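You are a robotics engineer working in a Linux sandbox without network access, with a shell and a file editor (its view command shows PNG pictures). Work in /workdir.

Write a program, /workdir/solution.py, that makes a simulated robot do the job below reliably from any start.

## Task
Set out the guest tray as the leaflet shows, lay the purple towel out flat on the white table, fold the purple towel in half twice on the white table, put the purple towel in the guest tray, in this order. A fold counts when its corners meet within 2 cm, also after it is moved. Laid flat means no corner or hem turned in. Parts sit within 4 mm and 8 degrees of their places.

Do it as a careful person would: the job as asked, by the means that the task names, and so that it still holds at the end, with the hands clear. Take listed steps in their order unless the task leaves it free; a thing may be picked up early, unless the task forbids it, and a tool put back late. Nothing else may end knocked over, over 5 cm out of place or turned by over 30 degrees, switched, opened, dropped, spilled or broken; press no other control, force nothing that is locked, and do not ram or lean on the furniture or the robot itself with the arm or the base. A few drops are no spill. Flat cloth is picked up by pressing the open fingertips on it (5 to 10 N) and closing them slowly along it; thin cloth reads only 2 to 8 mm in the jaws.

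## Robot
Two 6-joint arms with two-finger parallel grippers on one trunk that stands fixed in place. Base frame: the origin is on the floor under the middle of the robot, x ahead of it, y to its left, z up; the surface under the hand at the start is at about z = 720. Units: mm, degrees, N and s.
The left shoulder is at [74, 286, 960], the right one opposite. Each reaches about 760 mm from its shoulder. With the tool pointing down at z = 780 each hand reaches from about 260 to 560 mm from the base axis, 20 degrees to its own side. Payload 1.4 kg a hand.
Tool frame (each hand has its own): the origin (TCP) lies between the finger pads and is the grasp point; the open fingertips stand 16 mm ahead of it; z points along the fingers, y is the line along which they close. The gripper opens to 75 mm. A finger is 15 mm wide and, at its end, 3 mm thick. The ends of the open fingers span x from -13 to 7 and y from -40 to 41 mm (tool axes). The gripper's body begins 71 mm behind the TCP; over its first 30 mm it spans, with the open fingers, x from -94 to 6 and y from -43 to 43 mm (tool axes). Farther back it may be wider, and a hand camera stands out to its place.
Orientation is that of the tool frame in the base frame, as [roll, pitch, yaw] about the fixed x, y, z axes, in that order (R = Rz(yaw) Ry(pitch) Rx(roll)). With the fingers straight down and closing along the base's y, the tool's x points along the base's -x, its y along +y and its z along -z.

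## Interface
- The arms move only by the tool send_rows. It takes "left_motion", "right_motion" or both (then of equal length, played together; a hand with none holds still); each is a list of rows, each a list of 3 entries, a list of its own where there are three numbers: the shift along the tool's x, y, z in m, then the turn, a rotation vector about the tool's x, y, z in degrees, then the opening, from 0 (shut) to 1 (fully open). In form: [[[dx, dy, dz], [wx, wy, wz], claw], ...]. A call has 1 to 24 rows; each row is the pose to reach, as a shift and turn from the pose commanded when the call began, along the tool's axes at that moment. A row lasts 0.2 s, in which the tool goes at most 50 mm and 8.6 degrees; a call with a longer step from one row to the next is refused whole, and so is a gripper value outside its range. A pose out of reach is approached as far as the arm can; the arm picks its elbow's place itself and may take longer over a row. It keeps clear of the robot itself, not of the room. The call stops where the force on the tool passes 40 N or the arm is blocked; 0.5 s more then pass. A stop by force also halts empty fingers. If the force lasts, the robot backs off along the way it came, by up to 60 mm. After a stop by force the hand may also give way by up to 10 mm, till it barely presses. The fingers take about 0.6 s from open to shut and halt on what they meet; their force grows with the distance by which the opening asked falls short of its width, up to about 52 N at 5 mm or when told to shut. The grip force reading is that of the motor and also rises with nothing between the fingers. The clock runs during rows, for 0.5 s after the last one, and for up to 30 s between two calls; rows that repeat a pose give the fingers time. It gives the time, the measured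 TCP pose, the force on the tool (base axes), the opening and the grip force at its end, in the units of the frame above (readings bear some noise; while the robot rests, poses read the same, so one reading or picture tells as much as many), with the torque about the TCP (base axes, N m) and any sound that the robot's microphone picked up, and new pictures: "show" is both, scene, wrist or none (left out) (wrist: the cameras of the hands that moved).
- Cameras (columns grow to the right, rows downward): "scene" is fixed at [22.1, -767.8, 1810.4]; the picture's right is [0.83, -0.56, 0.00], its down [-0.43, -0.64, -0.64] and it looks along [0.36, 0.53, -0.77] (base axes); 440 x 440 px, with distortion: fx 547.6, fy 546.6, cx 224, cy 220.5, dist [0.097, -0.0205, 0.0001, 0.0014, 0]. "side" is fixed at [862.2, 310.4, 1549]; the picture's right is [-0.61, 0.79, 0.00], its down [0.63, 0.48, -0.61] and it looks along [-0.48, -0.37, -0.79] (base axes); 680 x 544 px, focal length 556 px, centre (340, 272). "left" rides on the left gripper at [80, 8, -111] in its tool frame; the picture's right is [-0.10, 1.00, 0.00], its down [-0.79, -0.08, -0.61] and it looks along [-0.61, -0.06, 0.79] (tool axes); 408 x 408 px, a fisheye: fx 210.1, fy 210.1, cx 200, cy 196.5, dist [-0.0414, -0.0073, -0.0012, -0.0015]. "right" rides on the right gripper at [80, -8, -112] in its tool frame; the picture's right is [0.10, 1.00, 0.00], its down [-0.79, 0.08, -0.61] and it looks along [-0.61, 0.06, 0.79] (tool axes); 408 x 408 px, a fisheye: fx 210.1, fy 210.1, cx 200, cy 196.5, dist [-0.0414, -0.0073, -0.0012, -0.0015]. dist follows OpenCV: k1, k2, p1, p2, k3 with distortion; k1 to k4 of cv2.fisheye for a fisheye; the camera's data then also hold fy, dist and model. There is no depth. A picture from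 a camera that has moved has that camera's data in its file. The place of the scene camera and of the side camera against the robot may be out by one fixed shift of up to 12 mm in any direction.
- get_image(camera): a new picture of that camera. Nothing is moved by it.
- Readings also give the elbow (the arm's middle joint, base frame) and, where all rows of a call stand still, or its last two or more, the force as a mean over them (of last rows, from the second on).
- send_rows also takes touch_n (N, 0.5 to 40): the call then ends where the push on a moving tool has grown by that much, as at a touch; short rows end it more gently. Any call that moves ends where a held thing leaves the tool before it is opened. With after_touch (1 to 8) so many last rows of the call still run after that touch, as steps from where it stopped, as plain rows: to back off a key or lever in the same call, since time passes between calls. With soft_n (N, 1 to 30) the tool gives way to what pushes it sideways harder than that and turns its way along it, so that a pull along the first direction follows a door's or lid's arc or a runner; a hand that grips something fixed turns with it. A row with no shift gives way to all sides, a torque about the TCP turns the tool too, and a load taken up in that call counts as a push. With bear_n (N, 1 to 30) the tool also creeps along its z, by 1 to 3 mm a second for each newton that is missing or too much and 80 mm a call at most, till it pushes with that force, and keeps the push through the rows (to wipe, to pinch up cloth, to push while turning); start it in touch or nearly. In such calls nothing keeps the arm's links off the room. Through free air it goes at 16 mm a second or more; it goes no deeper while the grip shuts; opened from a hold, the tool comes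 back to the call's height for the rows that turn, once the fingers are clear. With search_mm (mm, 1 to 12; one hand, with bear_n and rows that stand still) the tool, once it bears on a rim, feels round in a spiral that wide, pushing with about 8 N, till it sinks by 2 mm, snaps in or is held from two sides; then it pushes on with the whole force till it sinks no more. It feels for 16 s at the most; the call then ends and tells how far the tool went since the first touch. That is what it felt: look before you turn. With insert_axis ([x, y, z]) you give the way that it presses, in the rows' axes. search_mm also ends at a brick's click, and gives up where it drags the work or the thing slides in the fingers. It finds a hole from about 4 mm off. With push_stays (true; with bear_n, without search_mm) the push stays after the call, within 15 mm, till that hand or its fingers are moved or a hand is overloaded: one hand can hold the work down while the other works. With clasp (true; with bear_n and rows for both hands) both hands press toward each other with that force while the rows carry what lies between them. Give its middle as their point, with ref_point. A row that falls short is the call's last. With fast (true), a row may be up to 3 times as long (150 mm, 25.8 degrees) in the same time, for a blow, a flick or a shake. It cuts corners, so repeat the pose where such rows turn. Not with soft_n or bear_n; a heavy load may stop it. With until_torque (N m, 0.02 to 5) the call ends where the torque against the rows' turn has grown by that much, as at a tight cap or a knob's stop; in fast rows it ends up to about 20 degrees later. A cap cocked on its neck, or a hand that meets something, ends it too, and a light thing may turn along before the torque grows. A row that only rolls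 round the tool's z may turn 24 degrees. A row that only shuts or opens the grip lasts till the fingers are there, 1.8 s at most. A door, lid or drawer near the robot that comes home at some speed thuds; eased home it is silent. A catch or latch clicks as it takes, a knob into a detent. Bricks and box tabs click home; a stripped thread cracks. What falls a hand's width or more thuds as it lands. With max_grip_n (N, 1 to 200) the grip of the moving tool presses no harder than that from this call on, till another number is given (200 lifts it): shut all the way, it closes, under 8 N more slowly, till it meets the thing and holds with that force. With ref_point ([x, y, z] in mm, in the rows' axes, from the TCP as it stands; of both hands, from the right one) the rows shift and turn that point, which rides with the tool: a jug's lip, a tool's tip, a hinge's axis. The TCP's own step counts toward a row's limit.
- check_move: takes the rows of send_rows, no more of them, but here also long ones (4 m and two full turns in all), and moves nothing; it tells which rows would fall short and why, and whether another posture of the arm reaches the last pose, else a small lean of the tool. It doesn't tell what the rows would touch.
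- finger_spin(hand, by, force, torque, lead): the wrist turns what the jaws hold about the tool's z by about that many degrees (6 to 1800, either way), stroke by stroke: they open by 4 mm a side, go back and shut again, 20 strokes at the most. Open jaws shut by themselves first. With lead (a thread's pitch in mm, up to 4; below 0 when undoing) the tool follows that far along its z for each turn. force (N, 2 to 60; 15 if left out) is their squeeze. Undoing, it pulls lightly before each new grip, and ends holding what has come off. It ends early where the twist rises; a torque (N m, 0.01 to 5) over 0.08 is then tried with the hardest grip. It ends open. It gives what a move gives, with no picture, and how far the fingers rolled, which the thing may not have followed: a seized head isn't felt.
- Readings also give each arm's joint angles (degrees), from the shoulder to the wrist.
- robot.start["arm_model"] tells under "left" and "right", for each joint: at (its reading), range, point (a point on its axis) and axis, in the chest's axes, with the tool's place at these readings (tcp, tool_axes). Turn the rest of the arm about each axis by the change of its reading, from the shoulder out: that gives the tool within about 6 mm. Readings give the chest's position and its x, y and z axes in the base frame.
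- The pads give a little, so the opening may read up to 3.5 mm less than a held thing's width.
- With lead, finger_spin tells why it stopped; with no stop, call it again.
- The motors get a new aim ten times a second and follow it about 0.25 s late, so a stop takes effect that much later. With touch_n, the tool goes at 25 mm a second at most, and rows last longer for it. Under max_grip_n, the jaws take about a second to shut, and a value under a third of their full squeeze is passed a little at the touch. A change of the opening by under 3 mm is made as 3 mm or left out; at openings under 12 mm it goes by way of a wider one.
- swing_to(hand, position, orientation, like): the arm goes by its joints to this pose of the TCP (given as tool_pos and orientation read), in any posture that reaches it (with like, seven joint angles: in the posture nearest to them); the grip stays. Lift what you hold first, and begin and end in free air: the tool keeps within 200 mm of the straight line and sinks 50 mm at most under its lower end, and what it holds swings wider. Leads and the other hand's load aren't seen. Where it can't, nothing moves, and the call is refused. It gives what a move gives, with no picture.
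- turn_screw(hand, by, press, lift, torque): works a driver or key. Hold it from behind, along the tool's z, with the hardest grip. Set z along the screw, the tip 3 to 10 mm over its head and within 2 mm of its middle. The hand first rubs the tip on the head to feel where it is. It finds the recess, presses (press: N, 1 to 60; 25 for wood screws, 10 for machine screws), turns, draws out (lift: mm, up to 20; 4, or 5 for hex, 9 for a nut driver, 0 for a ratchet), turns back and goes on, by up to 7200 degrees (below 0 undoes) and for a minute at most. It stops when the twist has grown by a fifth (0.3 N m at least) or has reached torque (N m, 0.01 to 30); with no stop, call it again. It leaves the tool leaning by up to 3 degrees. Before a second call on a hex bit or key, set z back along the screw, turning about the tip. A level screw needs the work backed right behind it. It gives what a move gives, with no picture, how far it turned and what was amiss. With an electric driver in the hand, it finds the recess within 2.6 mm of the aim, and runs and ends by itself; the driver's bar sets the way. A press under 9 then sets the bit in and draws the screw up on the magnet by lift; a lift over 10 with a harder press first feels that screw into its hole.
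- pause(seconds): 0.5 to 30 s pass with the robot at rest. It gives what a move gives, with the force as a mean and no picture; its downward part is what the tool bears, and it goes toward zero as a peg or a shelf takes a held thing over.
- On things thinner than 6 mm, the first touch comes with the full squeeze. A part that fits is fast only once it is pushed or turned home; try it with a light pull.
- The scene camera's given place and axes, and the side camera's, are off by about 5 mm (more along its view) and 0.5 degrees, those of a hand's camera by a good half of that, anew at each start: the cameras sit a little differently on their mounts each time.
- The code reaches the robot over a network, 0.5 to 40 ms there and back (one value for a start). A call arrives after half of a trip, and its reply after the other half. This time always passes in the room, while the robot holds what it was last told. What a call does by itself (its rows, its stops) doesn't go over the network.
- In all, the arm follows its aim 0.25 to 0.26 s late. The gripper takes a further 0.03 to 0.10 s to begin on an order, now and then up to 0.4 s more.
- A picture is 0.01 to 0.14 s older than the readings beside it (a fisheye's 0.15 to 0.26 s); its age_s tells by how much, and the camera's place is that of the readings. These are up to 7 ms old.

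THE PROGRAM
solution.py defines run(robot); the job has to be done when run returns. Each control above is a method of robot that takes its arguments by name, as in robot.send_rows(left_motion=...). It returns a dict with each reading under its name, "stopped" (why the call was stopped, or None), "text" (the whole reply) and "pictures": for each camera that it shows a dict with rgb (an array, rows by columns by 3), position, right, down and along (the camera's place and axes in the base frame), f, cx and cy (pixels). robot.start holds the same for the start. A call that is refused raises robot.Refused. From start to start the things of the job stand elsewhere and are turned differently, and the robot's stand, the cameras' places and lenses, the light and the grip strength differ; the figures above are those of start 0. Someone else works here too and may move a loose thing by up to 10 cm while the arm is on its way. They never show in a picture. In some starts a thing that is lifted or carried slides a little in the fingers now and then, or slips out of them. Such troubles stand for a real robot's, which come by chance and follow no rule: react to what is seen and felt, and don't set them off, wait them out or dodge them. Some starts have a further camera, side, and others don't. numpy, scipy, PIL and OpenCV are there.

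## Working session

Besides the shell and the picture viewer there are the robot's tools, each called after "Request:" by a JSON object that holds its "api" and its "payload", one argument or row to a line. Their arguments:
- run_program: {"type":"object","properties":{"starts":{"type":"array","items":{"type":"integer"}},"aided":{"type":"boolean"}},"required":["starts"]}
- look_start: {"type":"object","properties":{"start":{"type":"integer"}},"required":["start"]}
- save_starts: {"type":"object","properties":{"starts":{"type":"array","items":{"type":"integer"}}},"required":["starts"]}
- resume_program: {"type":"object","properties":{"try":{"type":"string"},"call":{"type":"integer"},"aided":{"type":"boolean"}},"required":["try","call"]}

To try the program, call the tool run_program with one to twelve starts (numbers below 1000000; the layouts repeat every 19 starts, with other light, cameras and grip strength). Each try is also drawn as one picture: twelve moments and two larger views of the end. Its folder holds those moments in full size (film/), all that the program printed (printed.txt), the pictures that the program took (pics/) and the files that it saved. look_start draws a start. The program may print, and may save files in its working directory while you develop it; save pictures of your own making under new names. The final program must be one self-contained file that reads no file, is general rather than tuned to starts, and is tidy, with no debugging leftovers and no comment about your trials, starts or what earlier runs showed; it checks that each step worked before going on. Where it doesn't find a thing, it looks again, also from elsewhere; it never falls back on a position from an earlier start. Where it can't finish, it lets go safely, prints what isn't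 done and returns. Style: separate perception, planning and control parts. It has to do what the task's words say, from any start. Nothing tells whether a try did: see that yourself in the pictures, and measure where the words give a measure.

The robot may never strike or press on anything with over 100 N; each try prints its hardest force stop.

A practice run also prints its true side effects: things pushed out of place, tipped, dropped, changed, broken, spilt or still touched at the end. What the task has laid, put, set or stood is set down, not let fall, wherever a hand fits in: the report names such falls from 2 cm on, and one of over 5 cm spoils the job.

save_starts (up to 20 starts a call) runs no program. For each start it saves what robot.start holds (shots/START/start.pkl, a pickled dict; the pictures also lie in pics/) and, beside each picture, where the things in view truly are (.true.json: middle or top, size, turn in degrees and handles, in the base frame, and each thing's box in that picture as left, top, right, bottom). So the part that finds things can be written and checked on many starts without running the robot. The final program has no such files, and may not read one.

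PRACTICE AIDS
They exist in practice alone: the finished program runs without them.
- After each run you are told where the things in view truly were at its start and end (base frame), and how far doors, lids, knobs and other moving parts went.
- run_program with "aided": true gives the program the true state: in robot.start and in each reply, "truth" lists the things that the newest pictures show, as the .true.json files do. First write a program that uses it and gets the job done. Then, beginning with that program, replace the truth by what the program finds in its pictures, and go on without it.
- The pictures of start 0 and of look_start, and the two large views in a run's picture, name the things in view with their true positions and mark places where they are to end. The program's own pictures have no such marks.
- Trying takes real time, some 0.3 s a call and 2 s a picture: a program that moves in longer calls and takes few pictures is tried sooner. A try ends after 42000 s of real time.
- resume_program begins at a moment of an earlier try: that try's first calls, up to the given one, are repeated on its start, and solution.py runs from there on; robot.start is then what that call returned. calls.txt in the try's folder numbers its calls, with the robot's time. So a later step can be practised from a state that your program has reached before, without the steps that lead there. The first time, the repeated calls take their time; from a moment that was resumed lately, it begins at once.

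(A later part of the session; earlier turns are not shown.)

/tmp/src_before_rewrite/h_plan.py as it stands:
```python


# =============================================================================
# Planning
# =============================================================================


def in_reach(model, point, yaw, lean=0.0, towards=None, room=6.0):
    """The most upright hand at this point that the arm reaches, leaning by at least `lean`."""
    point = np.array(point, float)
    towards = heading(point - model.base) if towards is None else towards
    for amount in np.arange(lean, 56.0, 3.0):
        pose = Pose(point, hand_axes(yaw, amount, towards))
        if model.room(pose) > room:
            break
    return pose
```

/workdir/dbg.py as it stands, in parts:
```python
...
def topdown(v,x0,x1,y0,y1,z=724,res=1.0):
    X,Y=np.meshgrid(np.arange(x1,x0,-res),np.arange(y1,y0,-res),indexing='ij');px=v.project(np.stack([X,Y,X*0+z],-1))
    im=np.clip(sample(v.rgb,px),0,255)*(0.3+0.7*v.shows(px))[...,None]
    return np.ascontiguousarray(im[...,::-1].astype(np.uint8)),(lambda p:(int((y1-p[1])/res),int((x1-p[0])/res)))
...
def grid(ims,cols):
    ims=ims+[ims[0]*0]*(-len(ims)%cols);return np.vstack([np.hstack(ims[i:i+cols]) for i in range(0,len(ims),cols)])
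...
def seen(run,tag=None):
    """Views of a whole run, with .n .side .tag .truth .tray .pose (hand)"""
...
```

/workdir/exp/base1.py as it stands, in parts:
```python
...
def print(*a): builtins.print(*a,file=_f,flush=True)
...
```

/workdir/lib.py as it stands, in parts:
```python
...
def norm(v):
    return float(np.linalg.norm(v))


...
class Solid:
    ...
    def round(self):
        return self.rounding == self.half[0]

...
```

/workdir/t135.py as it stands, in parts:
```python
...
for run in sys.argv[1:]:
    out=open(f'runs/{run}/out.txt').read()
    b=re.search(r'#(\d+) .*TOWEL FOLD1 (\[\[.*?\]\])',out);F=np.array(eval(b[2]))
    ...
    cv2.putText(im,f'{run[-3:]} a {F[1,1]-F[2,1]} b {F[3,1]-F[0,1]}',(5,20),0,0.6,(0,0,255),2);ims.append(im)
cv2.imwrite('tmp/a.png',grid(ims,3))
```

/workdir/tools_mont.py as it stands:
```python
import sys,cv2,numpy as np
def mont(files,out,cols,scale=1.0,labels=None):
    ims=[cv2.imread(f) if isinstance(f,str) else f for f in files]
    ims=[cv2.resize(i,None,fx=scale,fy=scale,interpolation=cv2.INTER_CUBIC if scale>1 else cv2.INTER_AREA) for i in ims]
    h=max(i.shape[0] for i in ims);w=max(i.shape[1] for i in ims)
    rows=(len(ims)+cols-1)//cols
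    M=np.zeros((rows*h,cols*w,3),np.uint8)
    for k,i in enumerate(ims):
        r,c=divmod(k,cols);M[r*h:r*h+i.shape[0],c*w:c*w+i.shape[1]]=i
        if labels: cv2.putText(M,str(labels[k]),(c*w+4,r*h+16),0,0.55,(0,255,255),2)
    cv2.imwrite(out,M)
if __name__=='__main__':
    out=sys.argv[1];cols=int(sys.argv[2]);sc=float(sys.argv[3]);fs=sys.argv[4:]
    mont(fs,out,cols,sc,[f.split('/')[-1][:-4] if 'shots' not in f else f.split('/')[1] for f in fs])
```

```bash
cd /workdir && python t45.py 051 | cut -c1-170; python t132.py 049 050 051 052 | head -32 | cut -c1-45 | paste - - - ; cat t131.py; python t131.py 051 052 | cut -c1-200
```

```text
(u hemward, v outward, z) bottom to top
190 w8.1/3.1 1:[3,-4,7|1,10,14] w7.8/8.8 F[3,0,5|1,5,13|-5,-6,24]=13 S[2,0,6|-3,6,11|-5,-7,24]=13 w10.1/8.8 E[-3,2,5|-4,12,11|-4,-1,24]=13
191 w3.7/5.4 1:[6,-8,5|2,20,13] w6.8/8.8 F[5,-4,5|4,-2,12|4,-2,23]=6 S[5,-2,5|1,1,12|0,2,23]=6 w10.2/12.2 E[-2,-3,6|-2,5,12|-3,10,21]=13
192 w4.2/2.8 1:[-1,-2,6|-3,9,16] w8.3/8.0 F[0,0,6|-2,3,11|3,-17,23]=21 S[-1,0,6|-2,3,11|-3,-16,22]=19 w13.7/11.0 E[-5,5,4|-10,10,12|5,-7,11]=23
193 w8.3/2.9 1:[5,-6,5|0,15,14] w8.6/8.3 F[4,-3,5|-1,3,11|1,3,20]=8 S[2,-4,6|0,-2,12|2,-3,19]=4 w11.9/10.4 E[-3,9,9|-3,13,15|0,16,22]=16
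194 w7.8/3.0 1:[4,-2,4|1,13,14] w7.3/8.1 F[3,0,5|1,-1,11|-1,-15,21]=16 S[2,2,5|0,0,11|-3,-12,21]=15 w12.2/10.8 E[1,5,5|0,5,11|-3,-2,18]=8
195 w4.0/3.0 1:[4,-6,5|3,21,14] w7.6/8.4 F[3,-1,5|4,5,10|-2,8,25]=10 S[2,-2,5|4,4,11|-1,9,22]=11 w11.4/9.2 E[-2,9,3|0,18,9|-2,26,22]=26
197 w3.9/3.2 1:[-3,-3,6|1,13,11] w7.3/8.3 F[-5,3,5|0,0,15|-1,-7,23]=11 S[-6,2,5|-4,1,14|0,-5,26]=9 w8.5/12.7 E[-6,6,5|-6,5,12|-7,2,18]=8
199 w7.8/8.3 1:[3,-3,5|-1,9,16] w8.0/8.7 F[1,1,5|-1,2,15|0,-12,23]=14 S[0,2,6|-3,3,14|2,-10,21]=14 w8.8/11.2 E[-8,6,5|-9,6,14|-7,-6,19]=12
200 w4.0/3.2 1:[0,-5,6|-2,20,12] w7.7/8.5 F[-1,1,6|1,0,12|-2,2,20]=4 S[-2,2,6|-1,3,12|-2,4,18]=4 w11.7/12.4 E[-14,8,5|-11,11,10|-6,13,19]=16
205 w7.5/7.5 1:[1,-6,6|-4,16,14] w7.8/8.0 F[-1,2,6|1,-8,12|1,-16,23]=18 S[-2,4,5|-2,-7,12|0,-16,26]=20 w11.0/12.0 E[-7,6,3|-2,-3,13|-5,0,22]=10
206 w4.2/5.3 1:[2,-1,5|2,15,11] w7.2/8.0 F[2,2,6|3,5,13|4,-13,21]=18 S[0,3,6|-2,7,13|5,-8,20]=17 w10.3/10.3 E[-1,6,6|-2,12,15|-2,-2,27]=14
208 w5.1/3.0 1:[-5,-1,7|-1,11,12] w6.9/8.3 F[-6,4,6|-5,8,16|-4,-12,24]=20 S[-7,3,6|-9,8,15|-2,-10,23]=19 w11.4/11.7 E[-5,3,5|-6,7,17|-4,-8,20]=15
050 171 c3   3 c0  -1 b  16 cerr  -1 ptip  -2	050 174 c3 -11 c0 -22 b  11 cerr  -3 ptip  -2	050 177 c3  -2 c0 -16 b  11 cerr  -2 ptip  -2
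050 180 c3  -1 c0 -12 b  11 cerr  -1 ptip  -4	051 190 c3   5 c0  -6 b  11 cerr   0 ptip  -2	051 191 c3  -2 c0  -2 b  19 cerr  -1 ptip  -3
051 192 c3   3 c0 -17 b   9 cerr  -3 ptip  -3	051 193 c3   3 c0   3 b  14 cerr   1 ptip  -3	051 194 c3  -1 c0 -15 b  13 cerr  -3 ptip  -4
051 195 c3   5 c0   8 b  20 cerr   1 ptip  -2	051 197 c3   0 c0  -7 b  13 cerr  -1 ptip  -4	051 199 c3   2 c0 -12 b   8 cerr   0 ptip  -1
051 200 c3   0 c0   2 b  19 cerr   0 ptip  -2	051 205 c3  -8 c0 -16 b  15 cerr  -2 ptip  -2	051 206 c3   5 c0 -13 b  14 cerr  -2 ptip  -2
051 208 c3   8 c0 -12 b  10 cerr  -2 ptip  -3	052 210 c3   8 c0  -7 b   9 cerr  -2 ptip  -2	052 211 c3   0 c0  -1 b  18 cerr  -1 ptip  -3
052 212 c3   2 c0 -16 b  12 cerr  -1 ptip  -3	052 214 c3   0 c0   0 b  20 cerr  -0 ptip  -3	052 215 c3   9 c0  -3 b  11 cerr  -2 ptip  -2
052 217 c3   4 c0   3 b  15 cerr  -1 ptip  -3	052 218 c3  -8 c0 -14 b  11 cerr   2 ptip  -4	052 220 c3  -8 c0 -11 b  22 cerr  -1 ptip  -2
052 221 c3   2 c0  -8 b  11 cerr  -2 ptip  -3	052 222 c3  -4 c0  -1 b  19 cerr  -0 ptip  -4	052 223 c3  -1 c0   0 b  18 cerr  -0 ptip  -5
052 226 c3 -12 c0 -16 b  18 cerr  -0 ptip  -4	{'c3': 1.0, 'c0': 0.43, 'b': -0.32, 'cerr': -	{'c3': 0.43, 'c0': 1.0, 'b': 0.54, 'cerr': 0.
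[  0.   -7.6  14.2  -1.   -2.8 728.1  22.    	c3 b [6.33, -0.44] 5.1	
from dbg import *
import sys,re,glob
R=[]
for run0 in sys.argv[1:]:
  for d in sorted(glob.glob(f'runs/{run0}_start*')):
    run=d[5:];out=open(f'{d}/out.txt').read();m=re.search(r'variant (\S+)',out)
    a=re.search(r'#(\d+) .*TOWEL STACKED (\[\[.*?\]\])',out);b=re.search(r'#(\d+) .*TOWEL END (\[\[.*?\]\])',out)
    if not b or not a: continue
    side=float(m[1]) if m and m[1][-1].isdigit() else (50 if int(run.split('start')[1])%19 in (0,1,7,9,16,18) else 0);far='right' if side<25 else 'left';near='left' if side<25 else 'right'
    S=np.array(eval(a[2]),float)[[1,2,3,0]];E=np.array(eval(b[2]),float)[[1,2,3,0]];h=np.radians(15 if far=='left' else -15)
    S=(S-S[0])[1:,:2]@np.array([[np.cos(h),-np.sin(h)],[np.sin(h),np.cos(h)]]);E=(E-E[0])[1:,:2];D=E-S
    log=logs(run);L={}
    for tag in ('pinched','down'):
        n=int(re.findall(r'#(\d+) \S+ \S+ '+tag+r' \[',out)[-1]);res=next(log[k][2] for k in range(n,0,-1) if log[k][0]=='send_rows')
        for hand in (far,near):
            P=read_pose(res,hand);x=P.R[:,0]*np.sign(P.R[1,0]);L[tag,hand]=np.degrees(np.arcsin(x[2]));L[tag,hand,'p']=P.p
    rot=[L['down',k]-L['pinched',k] for k in (far,near)]
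    if np.abs(D).max()<23: R.append(rot+list(D[:,1])+[far=='right'])
    print(far[0],run[:3],run[-3:],round(side),L['pinched',far,'p'].round()[:2],'far %.0f>%.0f near %.0f>%.0f'%(L['pinched',far],L['down',far],L['pinched',near],L['down',near]),'rot',np.round(rot),'dv',D[:,1].round())
R=np.array(R,float);print(np.corrcoef(R.T).round(2).tolist());Q=R[R[:,-1]>0,:-1];print(np.corrcoef(Q.T).round(2).tolist())
l 051 190 47 [425. 235.] far -16>-22 near 27>7 rot [ -6. -20.] dv [3. 5. 4.]
l 051 191 47 [440. 229.] far -20>-24 near 30>9 rot [ -4. -21.] dv [0. 4. 8.]
r 051 192 -2 [437. 144.] far 38>8 near -28>-40 rot [-29. -12.] dv [5. 8. 9.]
r 051 193 -99 [410.  68.] far 21>6 near -26>-35 rot [-14. -10.] dv [12. 15. 18.]
r 051 194 -1 [420. 121.] far 31>9 near -27>-35 rot [-22.  -7.] dv [ 3.  5. 10.]
r 051 195 -49 [439.  93.] far 30>3 near -28>-39 rot [-27. -11.] dv [10. 13. 18.]
l 051 197 101 [431. 274.] far -19>-22 near 27>6 rot [ -3. -20.] dv [3. 3. 7.]
l 051 199 99 [461. 279.] far -26>-33 near 29>10 rot [ -7. -19.] dv [4. 2. 4.]
r 051 200 -55 [405. 110.] far 28>7 near -24>-31 rot [-21.  -7.] dv [ 7.  8. 10.]
r 051 205 -51 [411.  73.] far 22>7 near -25>-34 rot [-15.  -9.] dv [ 3.  4. 15.]
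l 051 206 102 [427. 288.] far -18>-23 near 30>10 rot [ -5. -20.] dv [3. 5. 7.]
l 051 208 99 [439. 269.] far -20>-21 near 29>10 rot [ -2. -19.] dv [-2. -3.  1.]
l 052 210 48 [444. 214.] far -20>-24 near 30>10 rot [ -4. -20.] dv [-2. -2.  4.]
r 052 211 -2 [425. 124.] far 31>8 near -28>-40 rot [-22. -12.] dv [ 6.  7. 13.]
r 052 212 -98 [416.  67.] far 22>7 near -26>-35 rot [-16.  -8.] dv [ 5. 10. 16.]
r 052 214 -50 [436.  89.] far 28>3 near -26>-39 rot [-24. -13.] dv [14. 16. 20.]
r 052 215 -2 [411. 136.] far 32>9 near -24>-33 rot [-24. -10.] dv [6. 7. 7.]
r 052 217 -3 [422. 140.] far 37>11 near -28>-38 rot [-26. -10.] dv [4. 5. 8.]
l 052 218 99 [462. 259.] far -22>-32 near 29>10 rot [ -9. -19.] dv [-4.  6.  9.]
r 052 220 2 [406. 120.] far 29>6 near -25>-32 rot [-23.  -7.] dv [-1.  6. 12.]
r 052 221 -4 [434. 132.] far 34>9 near -26>-40 rot [-25. -14.] dv [4. 5. 7.]
r 052 222 1 [423. 119.] far 32>10 near -28>-37 rot [-22.  -9.] dv [0. 2. 6.]
r 052 223 -4 [425. 121.] far 29>10 near -27>-38 rot [-19. -12.] dv [12. 16. 19.]
r 052 226 -51 [416.  83.] far 25>10 near -27>-34 rot [-15.  -8.] dv [ 2.  3. 11.]
[[1.0, -0.78, -0.48, -0.5, -0.48, -0.9], [-0.78, 1.0, 0.37, 0.39, 0.54, 0.94], [-0.48, 0.37, 1.0, 0.86, 0.73, 0.54], [-0.5, 0.39, 0.86, 1.0, 0.87, 0.53], [-0.48, 0.54, 0.73, 0.87, 1.0, 0.64], [-0.9, 0
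[[1.0, 0.47, -0.0, 0.05, 0.36], [0.47, 1.0, -0.51, -0.39, -0.2], [-0.0, -0.51, 1.0, 0.93, 0.71], [0.05, -0.39, 0.93, 1.0, 0.82], [0.36, -0.2, 0.71, 0.82, 1.0]]
```

```bash
cd /workdir && python t132.py 050 051 052 | grep "^{" ; cat t118.py | head -30; cat exp/e42.py
```

```text
{'c3': 1.0, 'c0': 0.43, 'b': -0.32, 'cerr': -0.12, 'ptip': 0.23, 'ztip': 0.11, 'shut': -0.29, 'w': 0.02, 'gerr': 0.51, 'gerr1': 0.53, 'low': 0.24, 'lowz': 0.25, 'yb': 0.27, 'hov3': 0.25, 'hov0': 0.32, 'F': -0.22, 'ins': -0.0}
{'c3': 0.43, 'c0': 1.0, 'b': 0.54, 'cerr': 0.51, 'ptip': -0.04, 'ztip': -0.24, 'shut': 0.09, 'w': 0.02, 'gerr': -0.04, 'gerr1': 0.01, 'low': -0.08, 'lowz': 0.1, 'yb': -0.21, 'hov3': 0.17, 'hov0': 0.7, 'F': 0.26, 'ins': -0.21}
from dbg import *
import sys,re,glob
rows=[]
for run0 in sys.argv[1:]:
  for d in sorted(glob.glob(f'runs/{run0}_start*')):
    run=d[5:];out=open(f'{d}/out.txt').read()
    a=re.search(r'#(\d+) .*TOWEL TURNED (\[\[.*?\]\])',out);b=re.search(r'#(\d+) .*TOWEL FOLD2 (\[\[.*?\]\])',out)
    if not b: continue
    T=np.array(eval(a[2]),float);F=np.array(eval(b[2]),float);S=out[a.start():b.start()].split('\n')
    V=[v for v in seen(run) if int(a[1])<v.n<=int(b[1]) and v.side=='right'];v=V[-1]
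    C=np.array(v.truth['purple towel']['own_corners']);H=v.hand
    loc=(C-H.outward((0,0,16)))@H.R
    way=(T[1]-T[0])[:2];way/=np.linalg.norm(way);b0=(T[3]-T[0])[:2]@way;u0=-(T[3]-T[0])[:2]@left_of(way)
    P=[l for l in S if 'pinched' in l];w=[float(re.findall(r'\] (\S+) \|',l)[0]) for l in P]
    ip=next(i for i,l in enumerate(S) if 'pinched' in l);vec_=lambda l:[np.array(eval(x),float) for x in re.findall(r'(?<![\[,])\[-?\d+,-?\d+,-?\d+\]',l)]
    p0=vec_(S[ip-1]);rel=p0[0][:2]-T[0,:2]
    vv=F[:,0]-F[1,0];top=float(re.search(r'top (\S+)',out[b.start():])[1])
    print(run[:3],run[-3:],'b %2.0f u %2.0f in %2.0f bite %2.0f z %.0f F %2.0f'%(b0,u0,rel@left_of(way),rel@way+31,p0[0][2],p0[1][2]),'w',w,'c0',loc[0].round().astype(int),'c3',loc[3].round().astype(int),'| c0 %3.0f c3 %3.0f S %2.0f top %.0f'%(vv[0],vv[3],vv[3]-vv[0]+b0,top))
import glob
def towel_only(robot):
    rec = Recorder(robot); REC[:] = [rec]; rec.fake = getattr(type(robot), 'fake', False)
    if rec.fake: fake_all(rec)
    body = Body(rec); scene = Scene(body); towel = TowelWork(body, scene); scene.get_ready()
    old = sorted(glob.glob(f'/workdir/runs/045_start{START}/state*.pkl'), key=lambda f: int(f.split('state')[-1][:-4]))
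    if old and not rec.fake:
        S = pickle.load(open(old[0], 'rb')); m = body.right.model; say('inject', len(m.sightings), len(S['right'][6]), scene.first.p - S['tray'][0], scene.tray.p - scene.first.p)
        m.sightings = S['right'][6]; m.shift_sightings(scene.tray.p - S['tray'][0])
    return rec, body, scene, towel
def finish(rec, towel, *steps):
    try:
        for step in steps: step()
    except (Trouble, rec.Refused) as t: rec.mark('STOPPED', t); towel.let_go()
    rec.mark('DONE'); rec.flush_view()

# bite, opening, tilt, follow, pace, inset
VAR = {'A': (54, 68, 6, 24, 5.5, 39), 'B': (54, 68, 6, 24, 5.5, 46), 'C': (47, 61, 7, 21, 5, 39)}
def experiment(robot):
    rec, body, scene, towel = towel_only(robot); name = list(VAR)[START % 3]; init = SecondFold.__init__
    def setup(edge, *a):
        init(edge, *a); edge.bite, edge.opening, tilt, edge.follow, edge.pace, inset = VAR[name]; edge.sweep = 15 + (edge.bite - 44)
        for e in edge.ends: e.tilt = tilt; e.short = edge.bite - (5 if e.flank < 0 else 6)
        edge.ends[0].inset = inset; trace('VARIANT', name)
    SecondFold.__init__ = setup
    finish(rec, towel, towel.lay_flat, towel.fold_twice, lambda: towel.stage('FOLD2'))
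```

```bash
cd /workdir && cat t129.py; python t129.py 051 052 | cut -c1-220
```

```text
import sys,re,glob,numpy as np
f=lambda D:str(np.round(D).astype(int).tolist()).replace(' ','')
rows={'R':[],'L':[]}
for run0 in sys.argv[1:]:
  for d in sorted(glob.glob(f'runs/{run0}_start*')):
    run=d[5:];out=open(f'{d}/out.txt').read()
    a=re.search(r'#(\d+) .*TOWEL STACKED (\[\[.*?\]\])',out);b=re.search(r'#(\d+) .*TOWEL END (\[\[.*?\]\])',out)
    if not b or not a: continue
    m=re.search(r'variant (\S+)',out);side=float(m[1]) if m and m[1][-1].isdigit() else (50 if int(run.split('start')[1])%19 in (0,1,7,9,16,18) else 0);far='R' if side<25 else 'L'
    S=np.array(eval(a[2]),float)[[1,2,3,0]];E=np.array(eval(b[2]),float)[[1,2,3,0]];h=np.radians(15 if far=='L' else -15)
    S=(S-S[0])[1:,:2]@np.array([[np.cos(h),-np.sin(h)],[np.sin(h),np.cos(h)]]);E=(E-E[0])[1:,:2];D=E-S
    P=[l for l in out[a.start():b.start()].split('\n') if ' pinched ' in l];w=re.findall(r'\] (\S+) \|',P[-1])
    rows[far].append((run,f'{far} {run[:3]} {run[-3:]} ys {side:4.0f} n{len(P)} w{w} Sv{f(S[:,1])} du{f(D[:,0])} dv{f(D[:,1])}',D))
for k,r in rows.items():
    print(*[x[1] for x in r],sep='\n');D=np.array([x[2] for x in r if np.abs(x[2]).max()<23]);print(len(D),'mean u',D[...,0].mean(0).round(1),D[...,0].std(0).round(1),'v',D[...,1].mean(0).round(1),D[...,1].std(0).round(1))
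R 051 192 ys   -2 n1 w['13.7', '11.0'] Sv[0,2,-16] du[-4,-7,4] dv[5,8,9]
R 051 193 ys  -99 n1 w['11.9', '10.4'] Sv[-3,-2,-2] du[-6,-4,-3] dv[12,15,18]
R 051 194 ys   -1 n1 w['12.2', '10.8'] Sv[2,0,-12] du[0,0,-3] dv[3,5,10]
R 051 195 ys  -49 n1 w['11.4', '9.2'] Sv[-1,5,8] du[-4,-3,1] dv[10,13,18]
R 051 200 ys  -55 n1 w['11.7', '12.4'] Sv[1,3,3] du[-12,-9,-3] dv[7,8,10]
R 051 205 ys  -51 n1 w['11.0', '12.0'] Sv[3,-7,-15] du[-4,-2,-9] dv[3,4,15]
R 052 211 ys   -2 n1 w['11.2', '11.6'] Sv[-1,0,0] du[-4,-5,-4] dv[6,7,13]
R 052 212 ys  -98 n1 w['9.6', '11.6'] Sv[2,3,-16] du[-2,-6,-6] dv[5,10,16]
R 052 214 ys  -50 n1 w['11.3', '8.7'] Sv[-4,1,2] du[-7,-4,-3] dv[14,16,20]
R 052 215 ys   -2 n1 w['12.0', '9.0'] Sv[3,9,-2] du[-3,-2,0] dv[6,7,7]
R 052 217 ys   -3 n1 w['11.8', '10.0'] Sv[1,4,4] du[-5,-2,0] dv[4,5,8]
R 052 220 ys    2 n1 w['13.2', '12.0'] Sv[0,-7,-8] du[-3,-4,-7] dv[-1,6,12]
R 052 221 ys   -4 n1 w['12.1', '8.4'] Sv[6,5,-7] du[-5,-3,-3] dv[4,5,7]
R 052 222 ys    1 n1 w['11.3', '10.9'] Sv[-8,-2,0] du[-3,4,7] dv[0,2,6]
R 052 223 ys   -4 n1 w['12.0', '9.3'] Sv[1,-1,0] du[-8,-10,-10] dv[12,16,19]
R 052 226 ys  -51 n1 w['11.1', '10.8'] Sv[-9,-12,-14] du[-1,3,-5] dv[2,3,11]
16 mean u [-4.5 -3.3 -2.8] [2.7 3.7 4.3] v [ 5.7  8.  12.5] [4.2 4.5 4.5]
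L 051 190 ys   47 n1 w['10.1', '8.8'] Sv[-1,7,-5] du[-5,-3,3] dv[3,5,4]
L 051 191 ys   47 n1 w['10.2', '12.2'] Sv[-3,1,2] du[-6,-3,-4] dv[0,4,8]
L 051 197 ys  101 n1 w['8.5', '12.7'] Sv[3,2,-5] du[-1,-2,-6] dv[3,3,7]
L 051 199 ys   99 n1 w['8.8', '11.2'] Sv[2,4,-10] du[-9,-7,-6] dv[4,2,4]
L 051 206 ys  102 n1 w['10.3', '10.3'] Sv[3,7,-9] du[-2,-2,-5] dv[3,5,7]
L 051 208 ys   99 n1 w['11.4', '11.7'] Sv[5,10,-9] du[1,1,1] dv[-2,-3,1]
L 052 210 ys   48 n1 w['12.0', '11.4'] Sv[3,8,-8] du[-2,-1,-1] dv[-2,-2,4]
L 052 218 ys   99 n1 w['10.2', '12.2'] Sv[4,-7,-14] du[-4,0,-2] dv[-4,6,9]
8 mean u [-3.4 -2.2 -2.5] [2.9 2.1 3. ] v [0.5 2.6 5.6] [2.8 3.2 2.4]
```

```bash
cd /workdir && cat > t138.py <<'E'
import sys,re,glob,numpy as np
f=lambda D:str(np.round(D).astype(int).tolist()).replace(' ','')
V=lambda l:[np.array(eval(x),float) for x in re.findall(r'(?<![\[,])\[-?\d+,-?\d+(?:,-?\d+)?\]',l.split('TRUE')[0])]
T=lambda l:np.array(eval(l.split('TRUE')[1].split()[0]),float)[[1,2,3,0]]
rows=[]
for run0 in sys.argv[1:]:
  for d in sorted(glob.glob(f'runs/{run0}_start*')):
    run=d[5:];out=open(f'{d}/out.txt').read()
    a=re.search(r'#(\d+) .*TOWEL STACKED (\[\[.*?\]\])',out);b=re.search(r'#(\d+) .*TOWEL END (\[\[.*?\]\])',out)
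    if not b or not a: continue
    side=50 if int(run.split('start')[1])%19 in (0,1,7,9,16,18) else 0;far='R' if side<25 else 'L'
    S=np.array(eval(a[2]),float)[[1,2,3,0]];E=np.array(eval(b[2]),float)[[1,2,3,0]];h=np.radians(15 if far=='L' else -15);M=np.array([[np.cos(h),-np.sin(h)],[np.sin(h),np.cos(h)]])
    L=out[a.start():b.start()].split('\n');g=lambda t:[l for l in L if f' {t} [' in l][-1]
    k=0 if far=='R' else 1
    pt=V(g('pinched'))[2*k];o=[far,run[-3:],'S',f(((S[:,:2]-pt[:2])@M)[:,1]),'u',f(((S[:,:2]-pt[:2])@M)[:,0])]
    for t in('held','over','down'):
        tip=V(g(t))[k];o+=[t,f(np.linalg.norm(T(g(t))-tip,axis=1))]
    tip=V(g('down'))[k];o+=['c1',f(T(g('down'))[0]-tip)]
    tip=V([l for l in L if ' pressed [' in l][-1])[2*k];o+=['E',f((E-tip)[:,1])];rows.append(' '.join(o))
print(*sorted(rows),sep='\n')
E
python t138.py 051 052
```

```text
L 190 S [33,33,40,28] u [46,48,45,40] held [29,34,56,45] over [31,37,59,48] down [29,34,57,46] c1 [22,18,-5] E [42,44,54,41]
L 191 S [39,36,40,41] u [43,47,44,43] held [40,37,43,66] over [43,40,44,68] down [41,39,45,66] c1 [15,38,-6] E [44,41,49,54]
L 197 S [43,47,45,39] u [47,42,43,46] held [38,44,51,59] over [41,46,53,61] down [41,44,51,60] c1 [17,36,-8] E [45,51,50,47]
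L 199 S [35,37,39,25] u [48,48,46,47] held [38,40,50,49] over [42,44,54,52] down [38,40,51,50] c1 [14,34,-10] E [45,51,51,39]
L 206 S [36,39,43,27] u [41,41,41,43] held [33,38,50,49] over [38,40,52,50] down [34,38,50,50] c1 [12,32,-3] E [45,51,57,43]
L 208 S [36,41,46,27] u [44,38,37,39] held [34,34,56,47] over [36,35,57,48] down [34,33,55,47] c1 [14,30,-7] E [43,46,50,35]
L 210 S [49,52,57,41] u [43,39,39,42] held [46,53,67,62] over [47,52,67,62] down [45,51,65,61] c1 [21,39,-5] E [59,60,65,55]
L 218 S [49,54,42,35] u [44,43,48,50] held [51,55,45,54] over [55,60,47,58] down [52,57,46,57] c1 [18,46,-15] E [56,56,55,51]
R 192 S [40,39,42,23] u [36,35,33,37] held [39,41,45,43] over [40,43,49,46] down [39,39,46,42] c1 [20,26,-21] E [34,39,44,27]
R 193 S [41,38,39,39] u [34,37,35,37] held [43,39,44,47] over [47,41,46,52] down [45,39,45,51] c1 [15,39,-18] E [35,44,48,51]
R 194 S [45,47,45,32] u [36,37,36,36] held [49,52,49,53] over [51,53,50,59] down [50,50,46,54] c1 [25,39,-20] E [46,51,51,44]
R 195 S [29,28,34,38] u [32,35,35,29] held [35,34,42,63] over [37,36,43,64] down [32,34,41,61] c1 [7,25,-19] E [25,34,43,51]
R 200 S [39,41,42,43] u [38,36,36,35] held [37,40,41,62] over [37,43,42,65] down [36,42,39,62] c1 [28,20,-9] E [37,45,48,50]
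R 205 S [50,54,43,35] u [33,30,33,37] held [50,50,52,58] over [52,51,54,61] down [50,49,52,59] c1 [29,38,-13] E [50,56,47,50]
R 211 S [41,40,41,41] u [40,38,37,40] held [46,48,56,67] over [47,49,60,72] down [46,48,58,69] c1 [25,32,-21] E [43,48,50,56]
R 212 S [52,54,54,36] u [34,31,29,37] held [52,52,62,56] over [52,52,64,58] down [52,49,63,58] c1 [31,38,-16] E [48,55,61,48]
R 214 S [33,28,34,35] u [33,36,33,33] held [40,36,43,64] over [41,35,42,64] down [39,33,40,63] c1 [14,32,-18] E [27,37,44,49]
R 215 S [37,40,46,35] u [35,31,29,31] held [35,39,52,50] over [37,39,55,52] down [35,37,52,51] c1 [19,21,-21] E [31,40,47,36]
R 217 S [38,40,43,42] u [27,29,28,30] held [42,42,46,64] over [44,44,50,68] down [41,42,47,66] c1 [15,29,-25] E [33,38,42,45]
R 220 S [46,46,39,38] u [32,32,35,36] held [49,47,41,49] over [51,47,42,52] down [48,45,43,52] c1 [33,28,-21] E [47,46,46,51]
R 221 S [45,51,50,37] u [32,31,30,31] held [45,52,49,53] over [46,52,49,54] down [44,49,46,51] c1 [19,33,-22] E [38,48,48,38]
R 222 S [42,33,40,42] u [36,40,38,35] held [45,37,44,66] over [48,38,46,67] down [46,37,44,65] c1 [17,38,-19] E [47,39,47,53]
R 223 S [37,38,36,37] u [34,35,38,26] held [43,45,41,58] over [46,47,45,59] down [45,45,44,58] c1 [14,39,-17] E [31,44,46,50]
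R 226 S [52,43,41,39] u [37,40,36,40] held [52,43,55,60] over [54,45,58,62] down [53,44,57,62] c1 [28,42,-17] E [55,48,46,52]
```

```bash
cd /workdir && cat > t139.py <<'E'
import sys,re,glob,numpy as np
f=lambda D:str(np.round(D).astype(int).tolist()).replace(' ','')
V=lambda l:[np.array(eval(x),float) for x in re.findall(r'(?<![\[,])\[-?\d+,-?\d+(?:,-?\d+)?\]',l.split('TRUE')[0])]
T=lambda l:np.array(eval(l.split('TRUE')[1].split()[0]),float)[[1,2,3,0]]
rows=[]
for run0 in sys.argv[1:]:
  for d in sorted(glob.glob(f'runs/{run0}_start*')):
    run=d[5:];out=open(f'{d}/out.txt').read()
    a=re.search(r'#(\d+) .*TOWEL STACKED (\[\[.*?\]\])',out);b=re.search(r'#(\d+) .*TOWEL END (\[\[.*?\]\])',out)
    side=50 if int(run.split('start')[1])%19 in (0,1,7,9,16,18) else 0;far='R' if side<25 else 'L'
    sv=[l for l in out[:a.start()].split('\n') if ' survey ' in l][-1];Q=np.array(eval(sv.split('survey ')[1].split()[0]),float)
    ahead=Q[0]+Q[1]-Q[2]-Q[3];ahead/=np.linalg.norm(ahead);left=np.array([-ahead[1],ahead[0]])
    S=np.array(eval(a[2]),float)[[1,2,3,0]]
    L=out[a.start():b.start()].split('\n');g=lambda t:[l for l in L if f' {t} [' in l][-1];k=0 if far=='R' else 2
    pr=[l for l in L if ' touched [' in l][0];ps=[l for l in L if ' pressed [' in l][0]
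    rows.append(' '.join([far,run[-3:],'true-est',f((S[:,:2]-Q[1])@left),'est-tip touched %.0f pressed %.0f pinched %.0f'%tuple((Q[1]-V(l)[k][:2])@left for l in (pr,ps,g('pinched'))),'widths',f(np.array([(Q[1]-Q[0])@left,(Q[2]-Q[3])@left])),'head %.0f'%np.degrees(np.arctan2(ahead[1],ahead[0]))]))
print(*sorted(rows),sep='\n')
E
python t139.py 051 052
cat > t140.py <<'E'
from dbg import *
import sys,re,glob
ims=[]
for run in sys.argv[1:]:
    out=open(f'runs/{run}/out.txt').read()
    a=re.search(r'#(\d+) .*TOWEL STACKED (\[\[.*?\]\])',out);C=np.array(eval(a[2]))
    sv=[l for l in out[:a.start()].split('\n') if ' survey ' in l][-1];Q=np.array(eval(sv.split('survey ')[1].split()[0]),float)
    v=[v for v in seen(run) if v.n<=int(a[1]) and v.side=='left'][-1];m=Q.mean(0)
    im,f=topdown(v,m[0]-135,m[0]+135,m[1]-105,m[1]+105,z=738,res=0.65)
    for k in range(4): cv2.circle(im,f(C[k]),2,(0,255,255) if k!=1 else (0,255,0),-1);cv2.circle(im,f(Q[k]),3,(0,0,255),1)
    cv2.putText(im,run[-3:],(5,20),0,0.6,(0,0,255),2);ims.append(im[:415,:323])
cv2.imwrite('tmp/a.png',grid(ims,4))
E
python t140.py 051_start195 052_start214 052_start223 051_start193 052_start212 051_start205 052_start226 052_start220
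```

```text
L 190 true-est [-6,-6,1,-11] est-tip touched 41 pressed 40 pinched 40 widths [137,128] head 14
L 191 true-est [1,-2,2,3] est-tip touched 39 pressed 39 pinched 39 widths [124,128] head 13
L 197 true-est [3,6,5,-2] est-tip touched 42 pressed 40 pinched 42 widths [129,130] head 14
L 199 true-est [-4,-2,-1,-15] est-tip touched 40 pressed 40 pinched 41 widths [136,132] head 13
L 206 true-est [-5,-2,2,-14] est-tip touched 42 pressed 41 pinched 40 widths [137,130] head 15
L 208 true-est [-6,-1,4,-15] est-tip touched 41 pressed 41 pinched 42 widths [139,126] head 15
L 210 true-est [9,12,17,1] est-tip touched 40 pressed 40 pinched 39 widths [124,127] head 15
L 218 true-est [11,15,4,-3] est-tip touched 41 pressed 41 pinched 41 widths [122,133] head 12
R 192 true-est [-1,-2,1,-18] est-tip touched 42 pressed 43 pinched 41 widths [137,131] head -14
R 193 true-est [3,0,1,1] est-tip touched 42 pressed 43 pinched 39 widths [123,129] head -16
R 194 true-est [11,14,11,-1] est-tip touched 41 pressed 41 pinched 35 widths [123,131] head -18
R 195 true-est [-8,-9,-3,1] est-tip touched 43 pressed 45 pinched 36 widths [132,132] head -14
R 200 true-est [-3,-1,0,1] est-tip touched 42 pressed 42 pinched 38 widths [127,129] head -9
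R 205 true-est [12,16,5,-3] est-tip touched 41 pressed 42 pinched 38 widths [122,130] head -14
R 211 true-est [4,3,4,4] est-tip touched 43 pressed 43 pinched 38 widths [123,128] head -17
R 212 true-est [14,17,17,-1] est-tip touched 41 pressed 41 pinched 38 widths [118,130] head -17
R 214 true-est [-2,-6,-1,0] est-tip touched 42 pressed 43 pinched 36 widths [127,129] head -17
R 215 true-est [-6,-2,4,-7] est-tip touched 43 pressed 43 pinched 40 widths [138,130] head -11
R 217 true-est [-2,0,3,2] est-tip touched 42 pressed 42 pinched 37 widths [128,132] head -9
R 220 true-est [5,5,-1,-3] est-tip touched 43 pressed 43 pinched 39 widths [128,132] head -12
R 221 true-est [6,12,11,-1] est-tip touched 41 pressed 42 pinched 40 widths [129,129] head -16
R 222 true-est [2,-6,0,2] est-tip touched 44 pressed 45 pinched 42 widths [122,130] head -18
R 223 true-est [1,3,0,1] est-tip touched 43 pressed 44 pinched 38 widths [128,130] head -19
R 226 true-est [14,4,2,0] est-tip touched 42 pressed 43 pinched 41 widths [120,130] head -18
```

View /workdir/tmp/a.png

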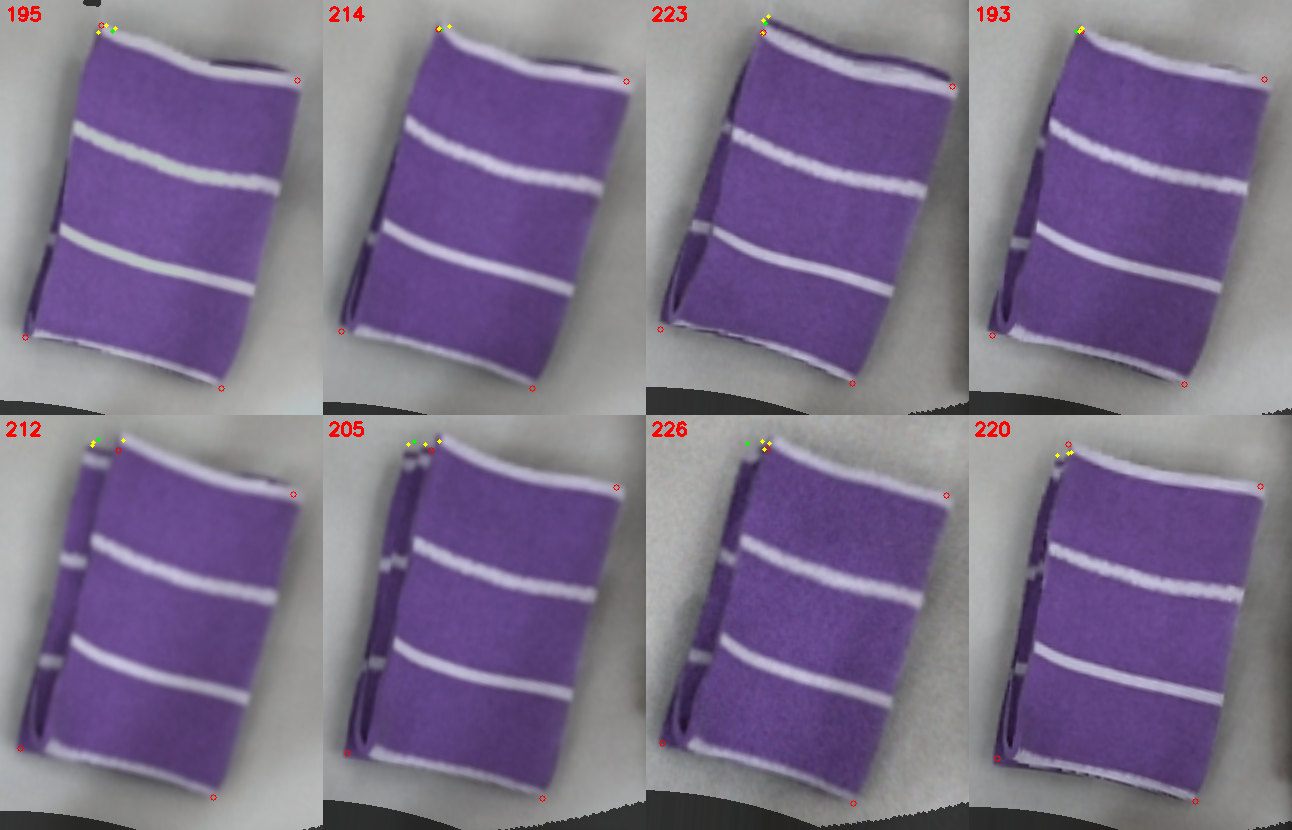

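```bash
cd /workdir && cat > t141.py <<'E'
import sys,re,glob,numpy as np
f=lambda D:str(np.round(D).astype(int).tolist()).replace(' ','')
V=lambda l:[np.array(eval(x),float) for x in re.findall(r'(?<![\[,])\[-?\d+,-?\d+(?:,-?\d+)?\]',l.split('TRUE')[0])]
rows=[];R=[]
for run0 in sys.argv[1:]:
  for d in sorted(glob.glob(f'runs/{run0}_start*')):
    run=d[5:];out=open(f'{d}/out.txt').read()
    a=re.search(r'#(\d+) .*TOWEL STACKED (\[\[.*?\]\])',out);b=re.search(r'#(\d+) .*TOWEL END (\[\[.*?\]\])',out)
    if not a or not b: continue
    side=50 if int(run.split('start')[1])%19 in (0,1,7,9,16,18) else 0;far='R' if side<25 else 'L'
    sv=[l for l in out[:a.start()].split('\n') if ' survey ' in l][-1];Q=np.array(eval(sv.split('survey ')[1].split()[0]),float)
    ahead=Q[0]+Q[1]-Q[2]-Q[3];ahead/=np.linalg.norm(ahead);left=np.array([-ahead[1],ahead[0]]);M=np.c_[ahead,left]
    S=np.array(eval(a[2]),float)[[1,2,3,0]];E=np.array(eval(b[2]),float)[[1,2,3,0]];D=(E-E[0])[1:,:2]-(S-S[0])[1:,:2]@M
    L=out[a.start():b.start()].split('\n');i=max(k for k,l in enumerate(L) if ' pinched [' in l);p,q=V(L[i-1]),V(L[i]);k=0 if far=='R' else 2
    if len(q)<4: continue
    sl=(q[k]-p[k])[:2]@M;sn=(q[2-k]-p[2-k])[:2]@M;ins=(S[0,:2]-q[k][:2])@left
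    rows.append(f'{far} {run[-3:]} far {f(sl)} F{f(p[k+1])}{f(q[k+1])} z {p[k][2]:.0f} {q[k][2]:.0f} near {f(sn)} F{f(q[3-k])} ins {ins:.0f} dv {f(D[:,1])}');R.append([far=='R',sl[1],sn[1],ins,p[k+1][2],q[k+1][2],*D[:,1]])
print(*sorted(rows),sep='\n');R=np.array(R,float);np.set_printoptions(precision=2,suppress=True)
for Q in (R,R[R[:,0]>0]):
  for y in (6,7,8):
    for cols in ([1],[3],[1,3],[1,2,3]):
        X=np.c_[np.ones(len(Q)),Q[:,cols]];c=np.linalg.lstsq(X,Q[:,y],rcond=None)[0];print(y,cols,c,(Q[:,y]-X@c).std().round(1),end=' | ')
    print(Q[:,y].std().round(1))
E
python t141.py 051 052; grep -n "def lead" -A14 src/g_kinematics.py; grep -n "def tips_at" -A40 src/h_plan.py
```

```text
L 190 far [-24,0] F[1,0,11][-2,1,9] z 728 732 near [27,4] F[-2,-3,10] ins 34 dv [2,5,5]
L 191 far [-17,0] F[0,2,10][0,1,10] z 723 725 near [22,3] F[-4,-3,11] ins 41 dv [0,4,8]
L 197 far [-20,-1] F[0,0,10][-1,1,10] z 724 727 near [27,5] F[-2,-4,11] ins 44 dv [3,3,7]
L 199 far [-24,-1] F[1,1,10][-2,0,9] z 727 733 near [24,4] F[-3,-4,12] ins 36 dv [4,2,4]
L 206 far [-25,1] F[1,1,6][0,0,8] z 726 732 near [25,3] F[-2,-4,11] ins 35 dv [3,5,7]
L 208 far [-21,-1] F[0,1,7][-1,0,8] z 725 730 near [24,3] F[-2,-3,11] ins 36 dv [-2,-3,1]
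L 210 far [-21,0] F[0,0,9][0,0,9] z 722 726 near [24,2] F[-3,-3,12] ins 48 dv [-2,-2,4]
L 218 far [-20,-1] F[0,1,10][-1,1,9] z 727 729 near [28,4] F[-2,-3,11] ins 52 dv [-4,6,9]
R 192 far [-14,3] F[-2,-1,8][2,0,9] z 730 734 near [28,-5] F[-2,1,15] ins 39 dv [5,8,9]
R 193 far [-12,4] F[2,0,9][-1,-2,8] z 731 732 near [26,-3] F[-3,2,16] ins 42 dv [12,15,18]
R 194 far [-15,6] F[0,0,8][0,-2,9] z 732 733 near [31,-4] F[-2,2,12] ins 46 dv [2,5,10]
R 195 far [-13,8] F[-2,-3,11][0,-1,8] z 730 730 near [30,-7] F[-2,0,13] ins 29 dv [10,13,17]
R 200 far [-13,4] F[-2,-3,12][0,-3,11] z 730 732 near [26,-6] F[-3,1,13] ins 35 dv [6,8,9]
R 205 far [-15,4] F[-3,-3,10][0,-2,12] z 730 733 near [29,-6] F[-2,1,14] ins 50 dv [3,4,15]
R 211 far [-13,5] F[1,0,11][0,-2,9] z 732 734 near [26,-5] F[-4,0,13] ins 42 dv [6,7,13]
R 212 far [-17,3] F[1,0,10][-1,-1,9] z 730 733 near [25,-3] F[-2,1,12] ins 52 dv [5,10,16]
R 214 far [-13,7] F[-2,-1,11][-2,-2,9] z 729 728 near [31,-2] F[-3,3,16] ins 34 dv [14,16,20]
R 215 far [-15,2] F[0,0,13][1,-2,10] z 729 732 near [28,-4] F[-4,2,17] ins 35 dv [6,7,7]
R 217 far [-14,6] F[-2,-2,12][1,-1,9] z 729 731 near [28,-1] F[-2,1,13] ins 35 dv [4,5,8]
R 220 far [-12,5] F[-1,-2,8][0,-1,7] z 730 734 near [27,-5] F[-3,2,18] ins 44 dv [-1,6,12]
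R 221 far [-16,2] F[1,2,8][-1,-1,9] z 731 732 near [28,-2] F[-3,2,18] ins 45 dv [4,5,7]
R 222 far [-14,3] F[-2,0,9][2,-1,9] z 729 731 near [31,-4] F[-1,0,14] ins 44 dv [0,2,6]
R 223 far [-14,6] F[0,-1,13][0,-2,11] z 726 729 near [28,-2] F[-3,2,16] ins 39 dv [11,16,19]
R 226 far [-15,3] F[1,0,13][-1,-3,10] z 728 730 near [28,-5] F[-2,1,14] ins 54 dv [2,3,10]
6 [1] [0.78 1.11] 3.4 | 6 [3] [17.   -0.32] 4.0 | 6 [1, 3] [10.86  0.99 -0.24] 3.0 | 6 [1, 2, 3] [10.62  1.04  0.04 -0.23] 3.0 | 4.5
7 [1] [2.85 1.19] 3.6 | 7 [3] [14.45 -0.2 ] 4.6 | 7 [1, 3] [ 7.44  1.13 -0.11] 3.6 | 7 [1, 2, 3] [ 5.87  1.41  0.25 -0.08] 3.5 | 4.8
8 [1] [5.98 1.48] 3.2 | 8 [3] [9.23 0.02] 5.1 | 8 [1, 3] [-0.41  1.56  0.15] 3.1 | 8 [1, 2, 3] [-2.28  1.89  0.3   0.18] 3.0 | 5.1
6 [1] [0.11 1.25] 3.6 | 6 [3] [19.92 -0.34] 3.5 | 6 [1, 3] [12.73  0.73 -0.25] 3.3 | 6 [1, 2, 3] [14.66  0.71  0.43 -0.25] 3.3 | 4.2
7 [1] [1.88 1.39] 3.7 | 7 [3] [20.75 -0.31] 3.9 | 7 [1, 3] [10.59  1.03 -0.17] 3.6 | 7 [1, 2, 3] [12.33  1.02  0.38 -0.18] 3.6 | 4.4
8 [1] [5.16 1.66] 3.5 | 8 [3] [15.48 -0.07] 4.5 | 8 [1, 3] [-4.92  2.07  0.2 ] 3.3 | 8 [1, 2, 3] [-5.14  2.07 -0.05  0.2 ] 3.3 | 4.5
58:    def lead(self, joints, slack, press):
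59-        """Degrees by which the aim must be ahead of each joint, against its friction and to press down."""
60-        hand, points, axes = self.chain(joints)
61-        torques = -press * np.cross(axes, hand.outward(UP * FINGERTIP) - points)[:, 2] / 1000
62-        return self.FRICTION_LAG * slack + np.degrees(torques / self.STIFFNESS)
63-
64-    def solve(self, target, joints, chain=None):
65-        """Joint angles near the given ones that put the hand at the target; None if there are none."""
66-        for _ in range(25):
67-            hand, points, axes = (chain or self.true_chain)(joints)
68-            miss = hand.step_to(target)
69-            if norm(miss) < 0.03:
70-                return joints
71-            slopes = np.vstack([np.radians(np.cross(axes, hand.p - points)).T, axes.T])
72-            step = np.linalg.solve(slopes.T @ slopes + 1e-3 * np.eye(6), slopes.T @ miss)
47:def tips_at(model, point, yaw, lean=0.0, tilt=(0.0, 0.0)):
48-    """The hand with its fingertips at this point, leaning outward as far as the arm needs."""
49-    return least_lean(model, lambda more: on_tips(point, leaning_out(model, point, tilting(tilt) @ hand_axes(yaw, lean), more)))
50-
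51-
52-def tips_level_at(model, point, yaw, lean=0.0, tilt=(0.0, 0.0)):
53-    """The hand with its fingertips at this point: to reach it, it leans only about the line of closing."""
54-    sense = 1 if abs(wrap(heading(point - model.base) - yaw)) < 90 else -1
55-    return least_lean(model, lambda more: on_tips(point, tilting(tilt) @ hand_axes(yaw, lean + sense * more)), 40.0)
```

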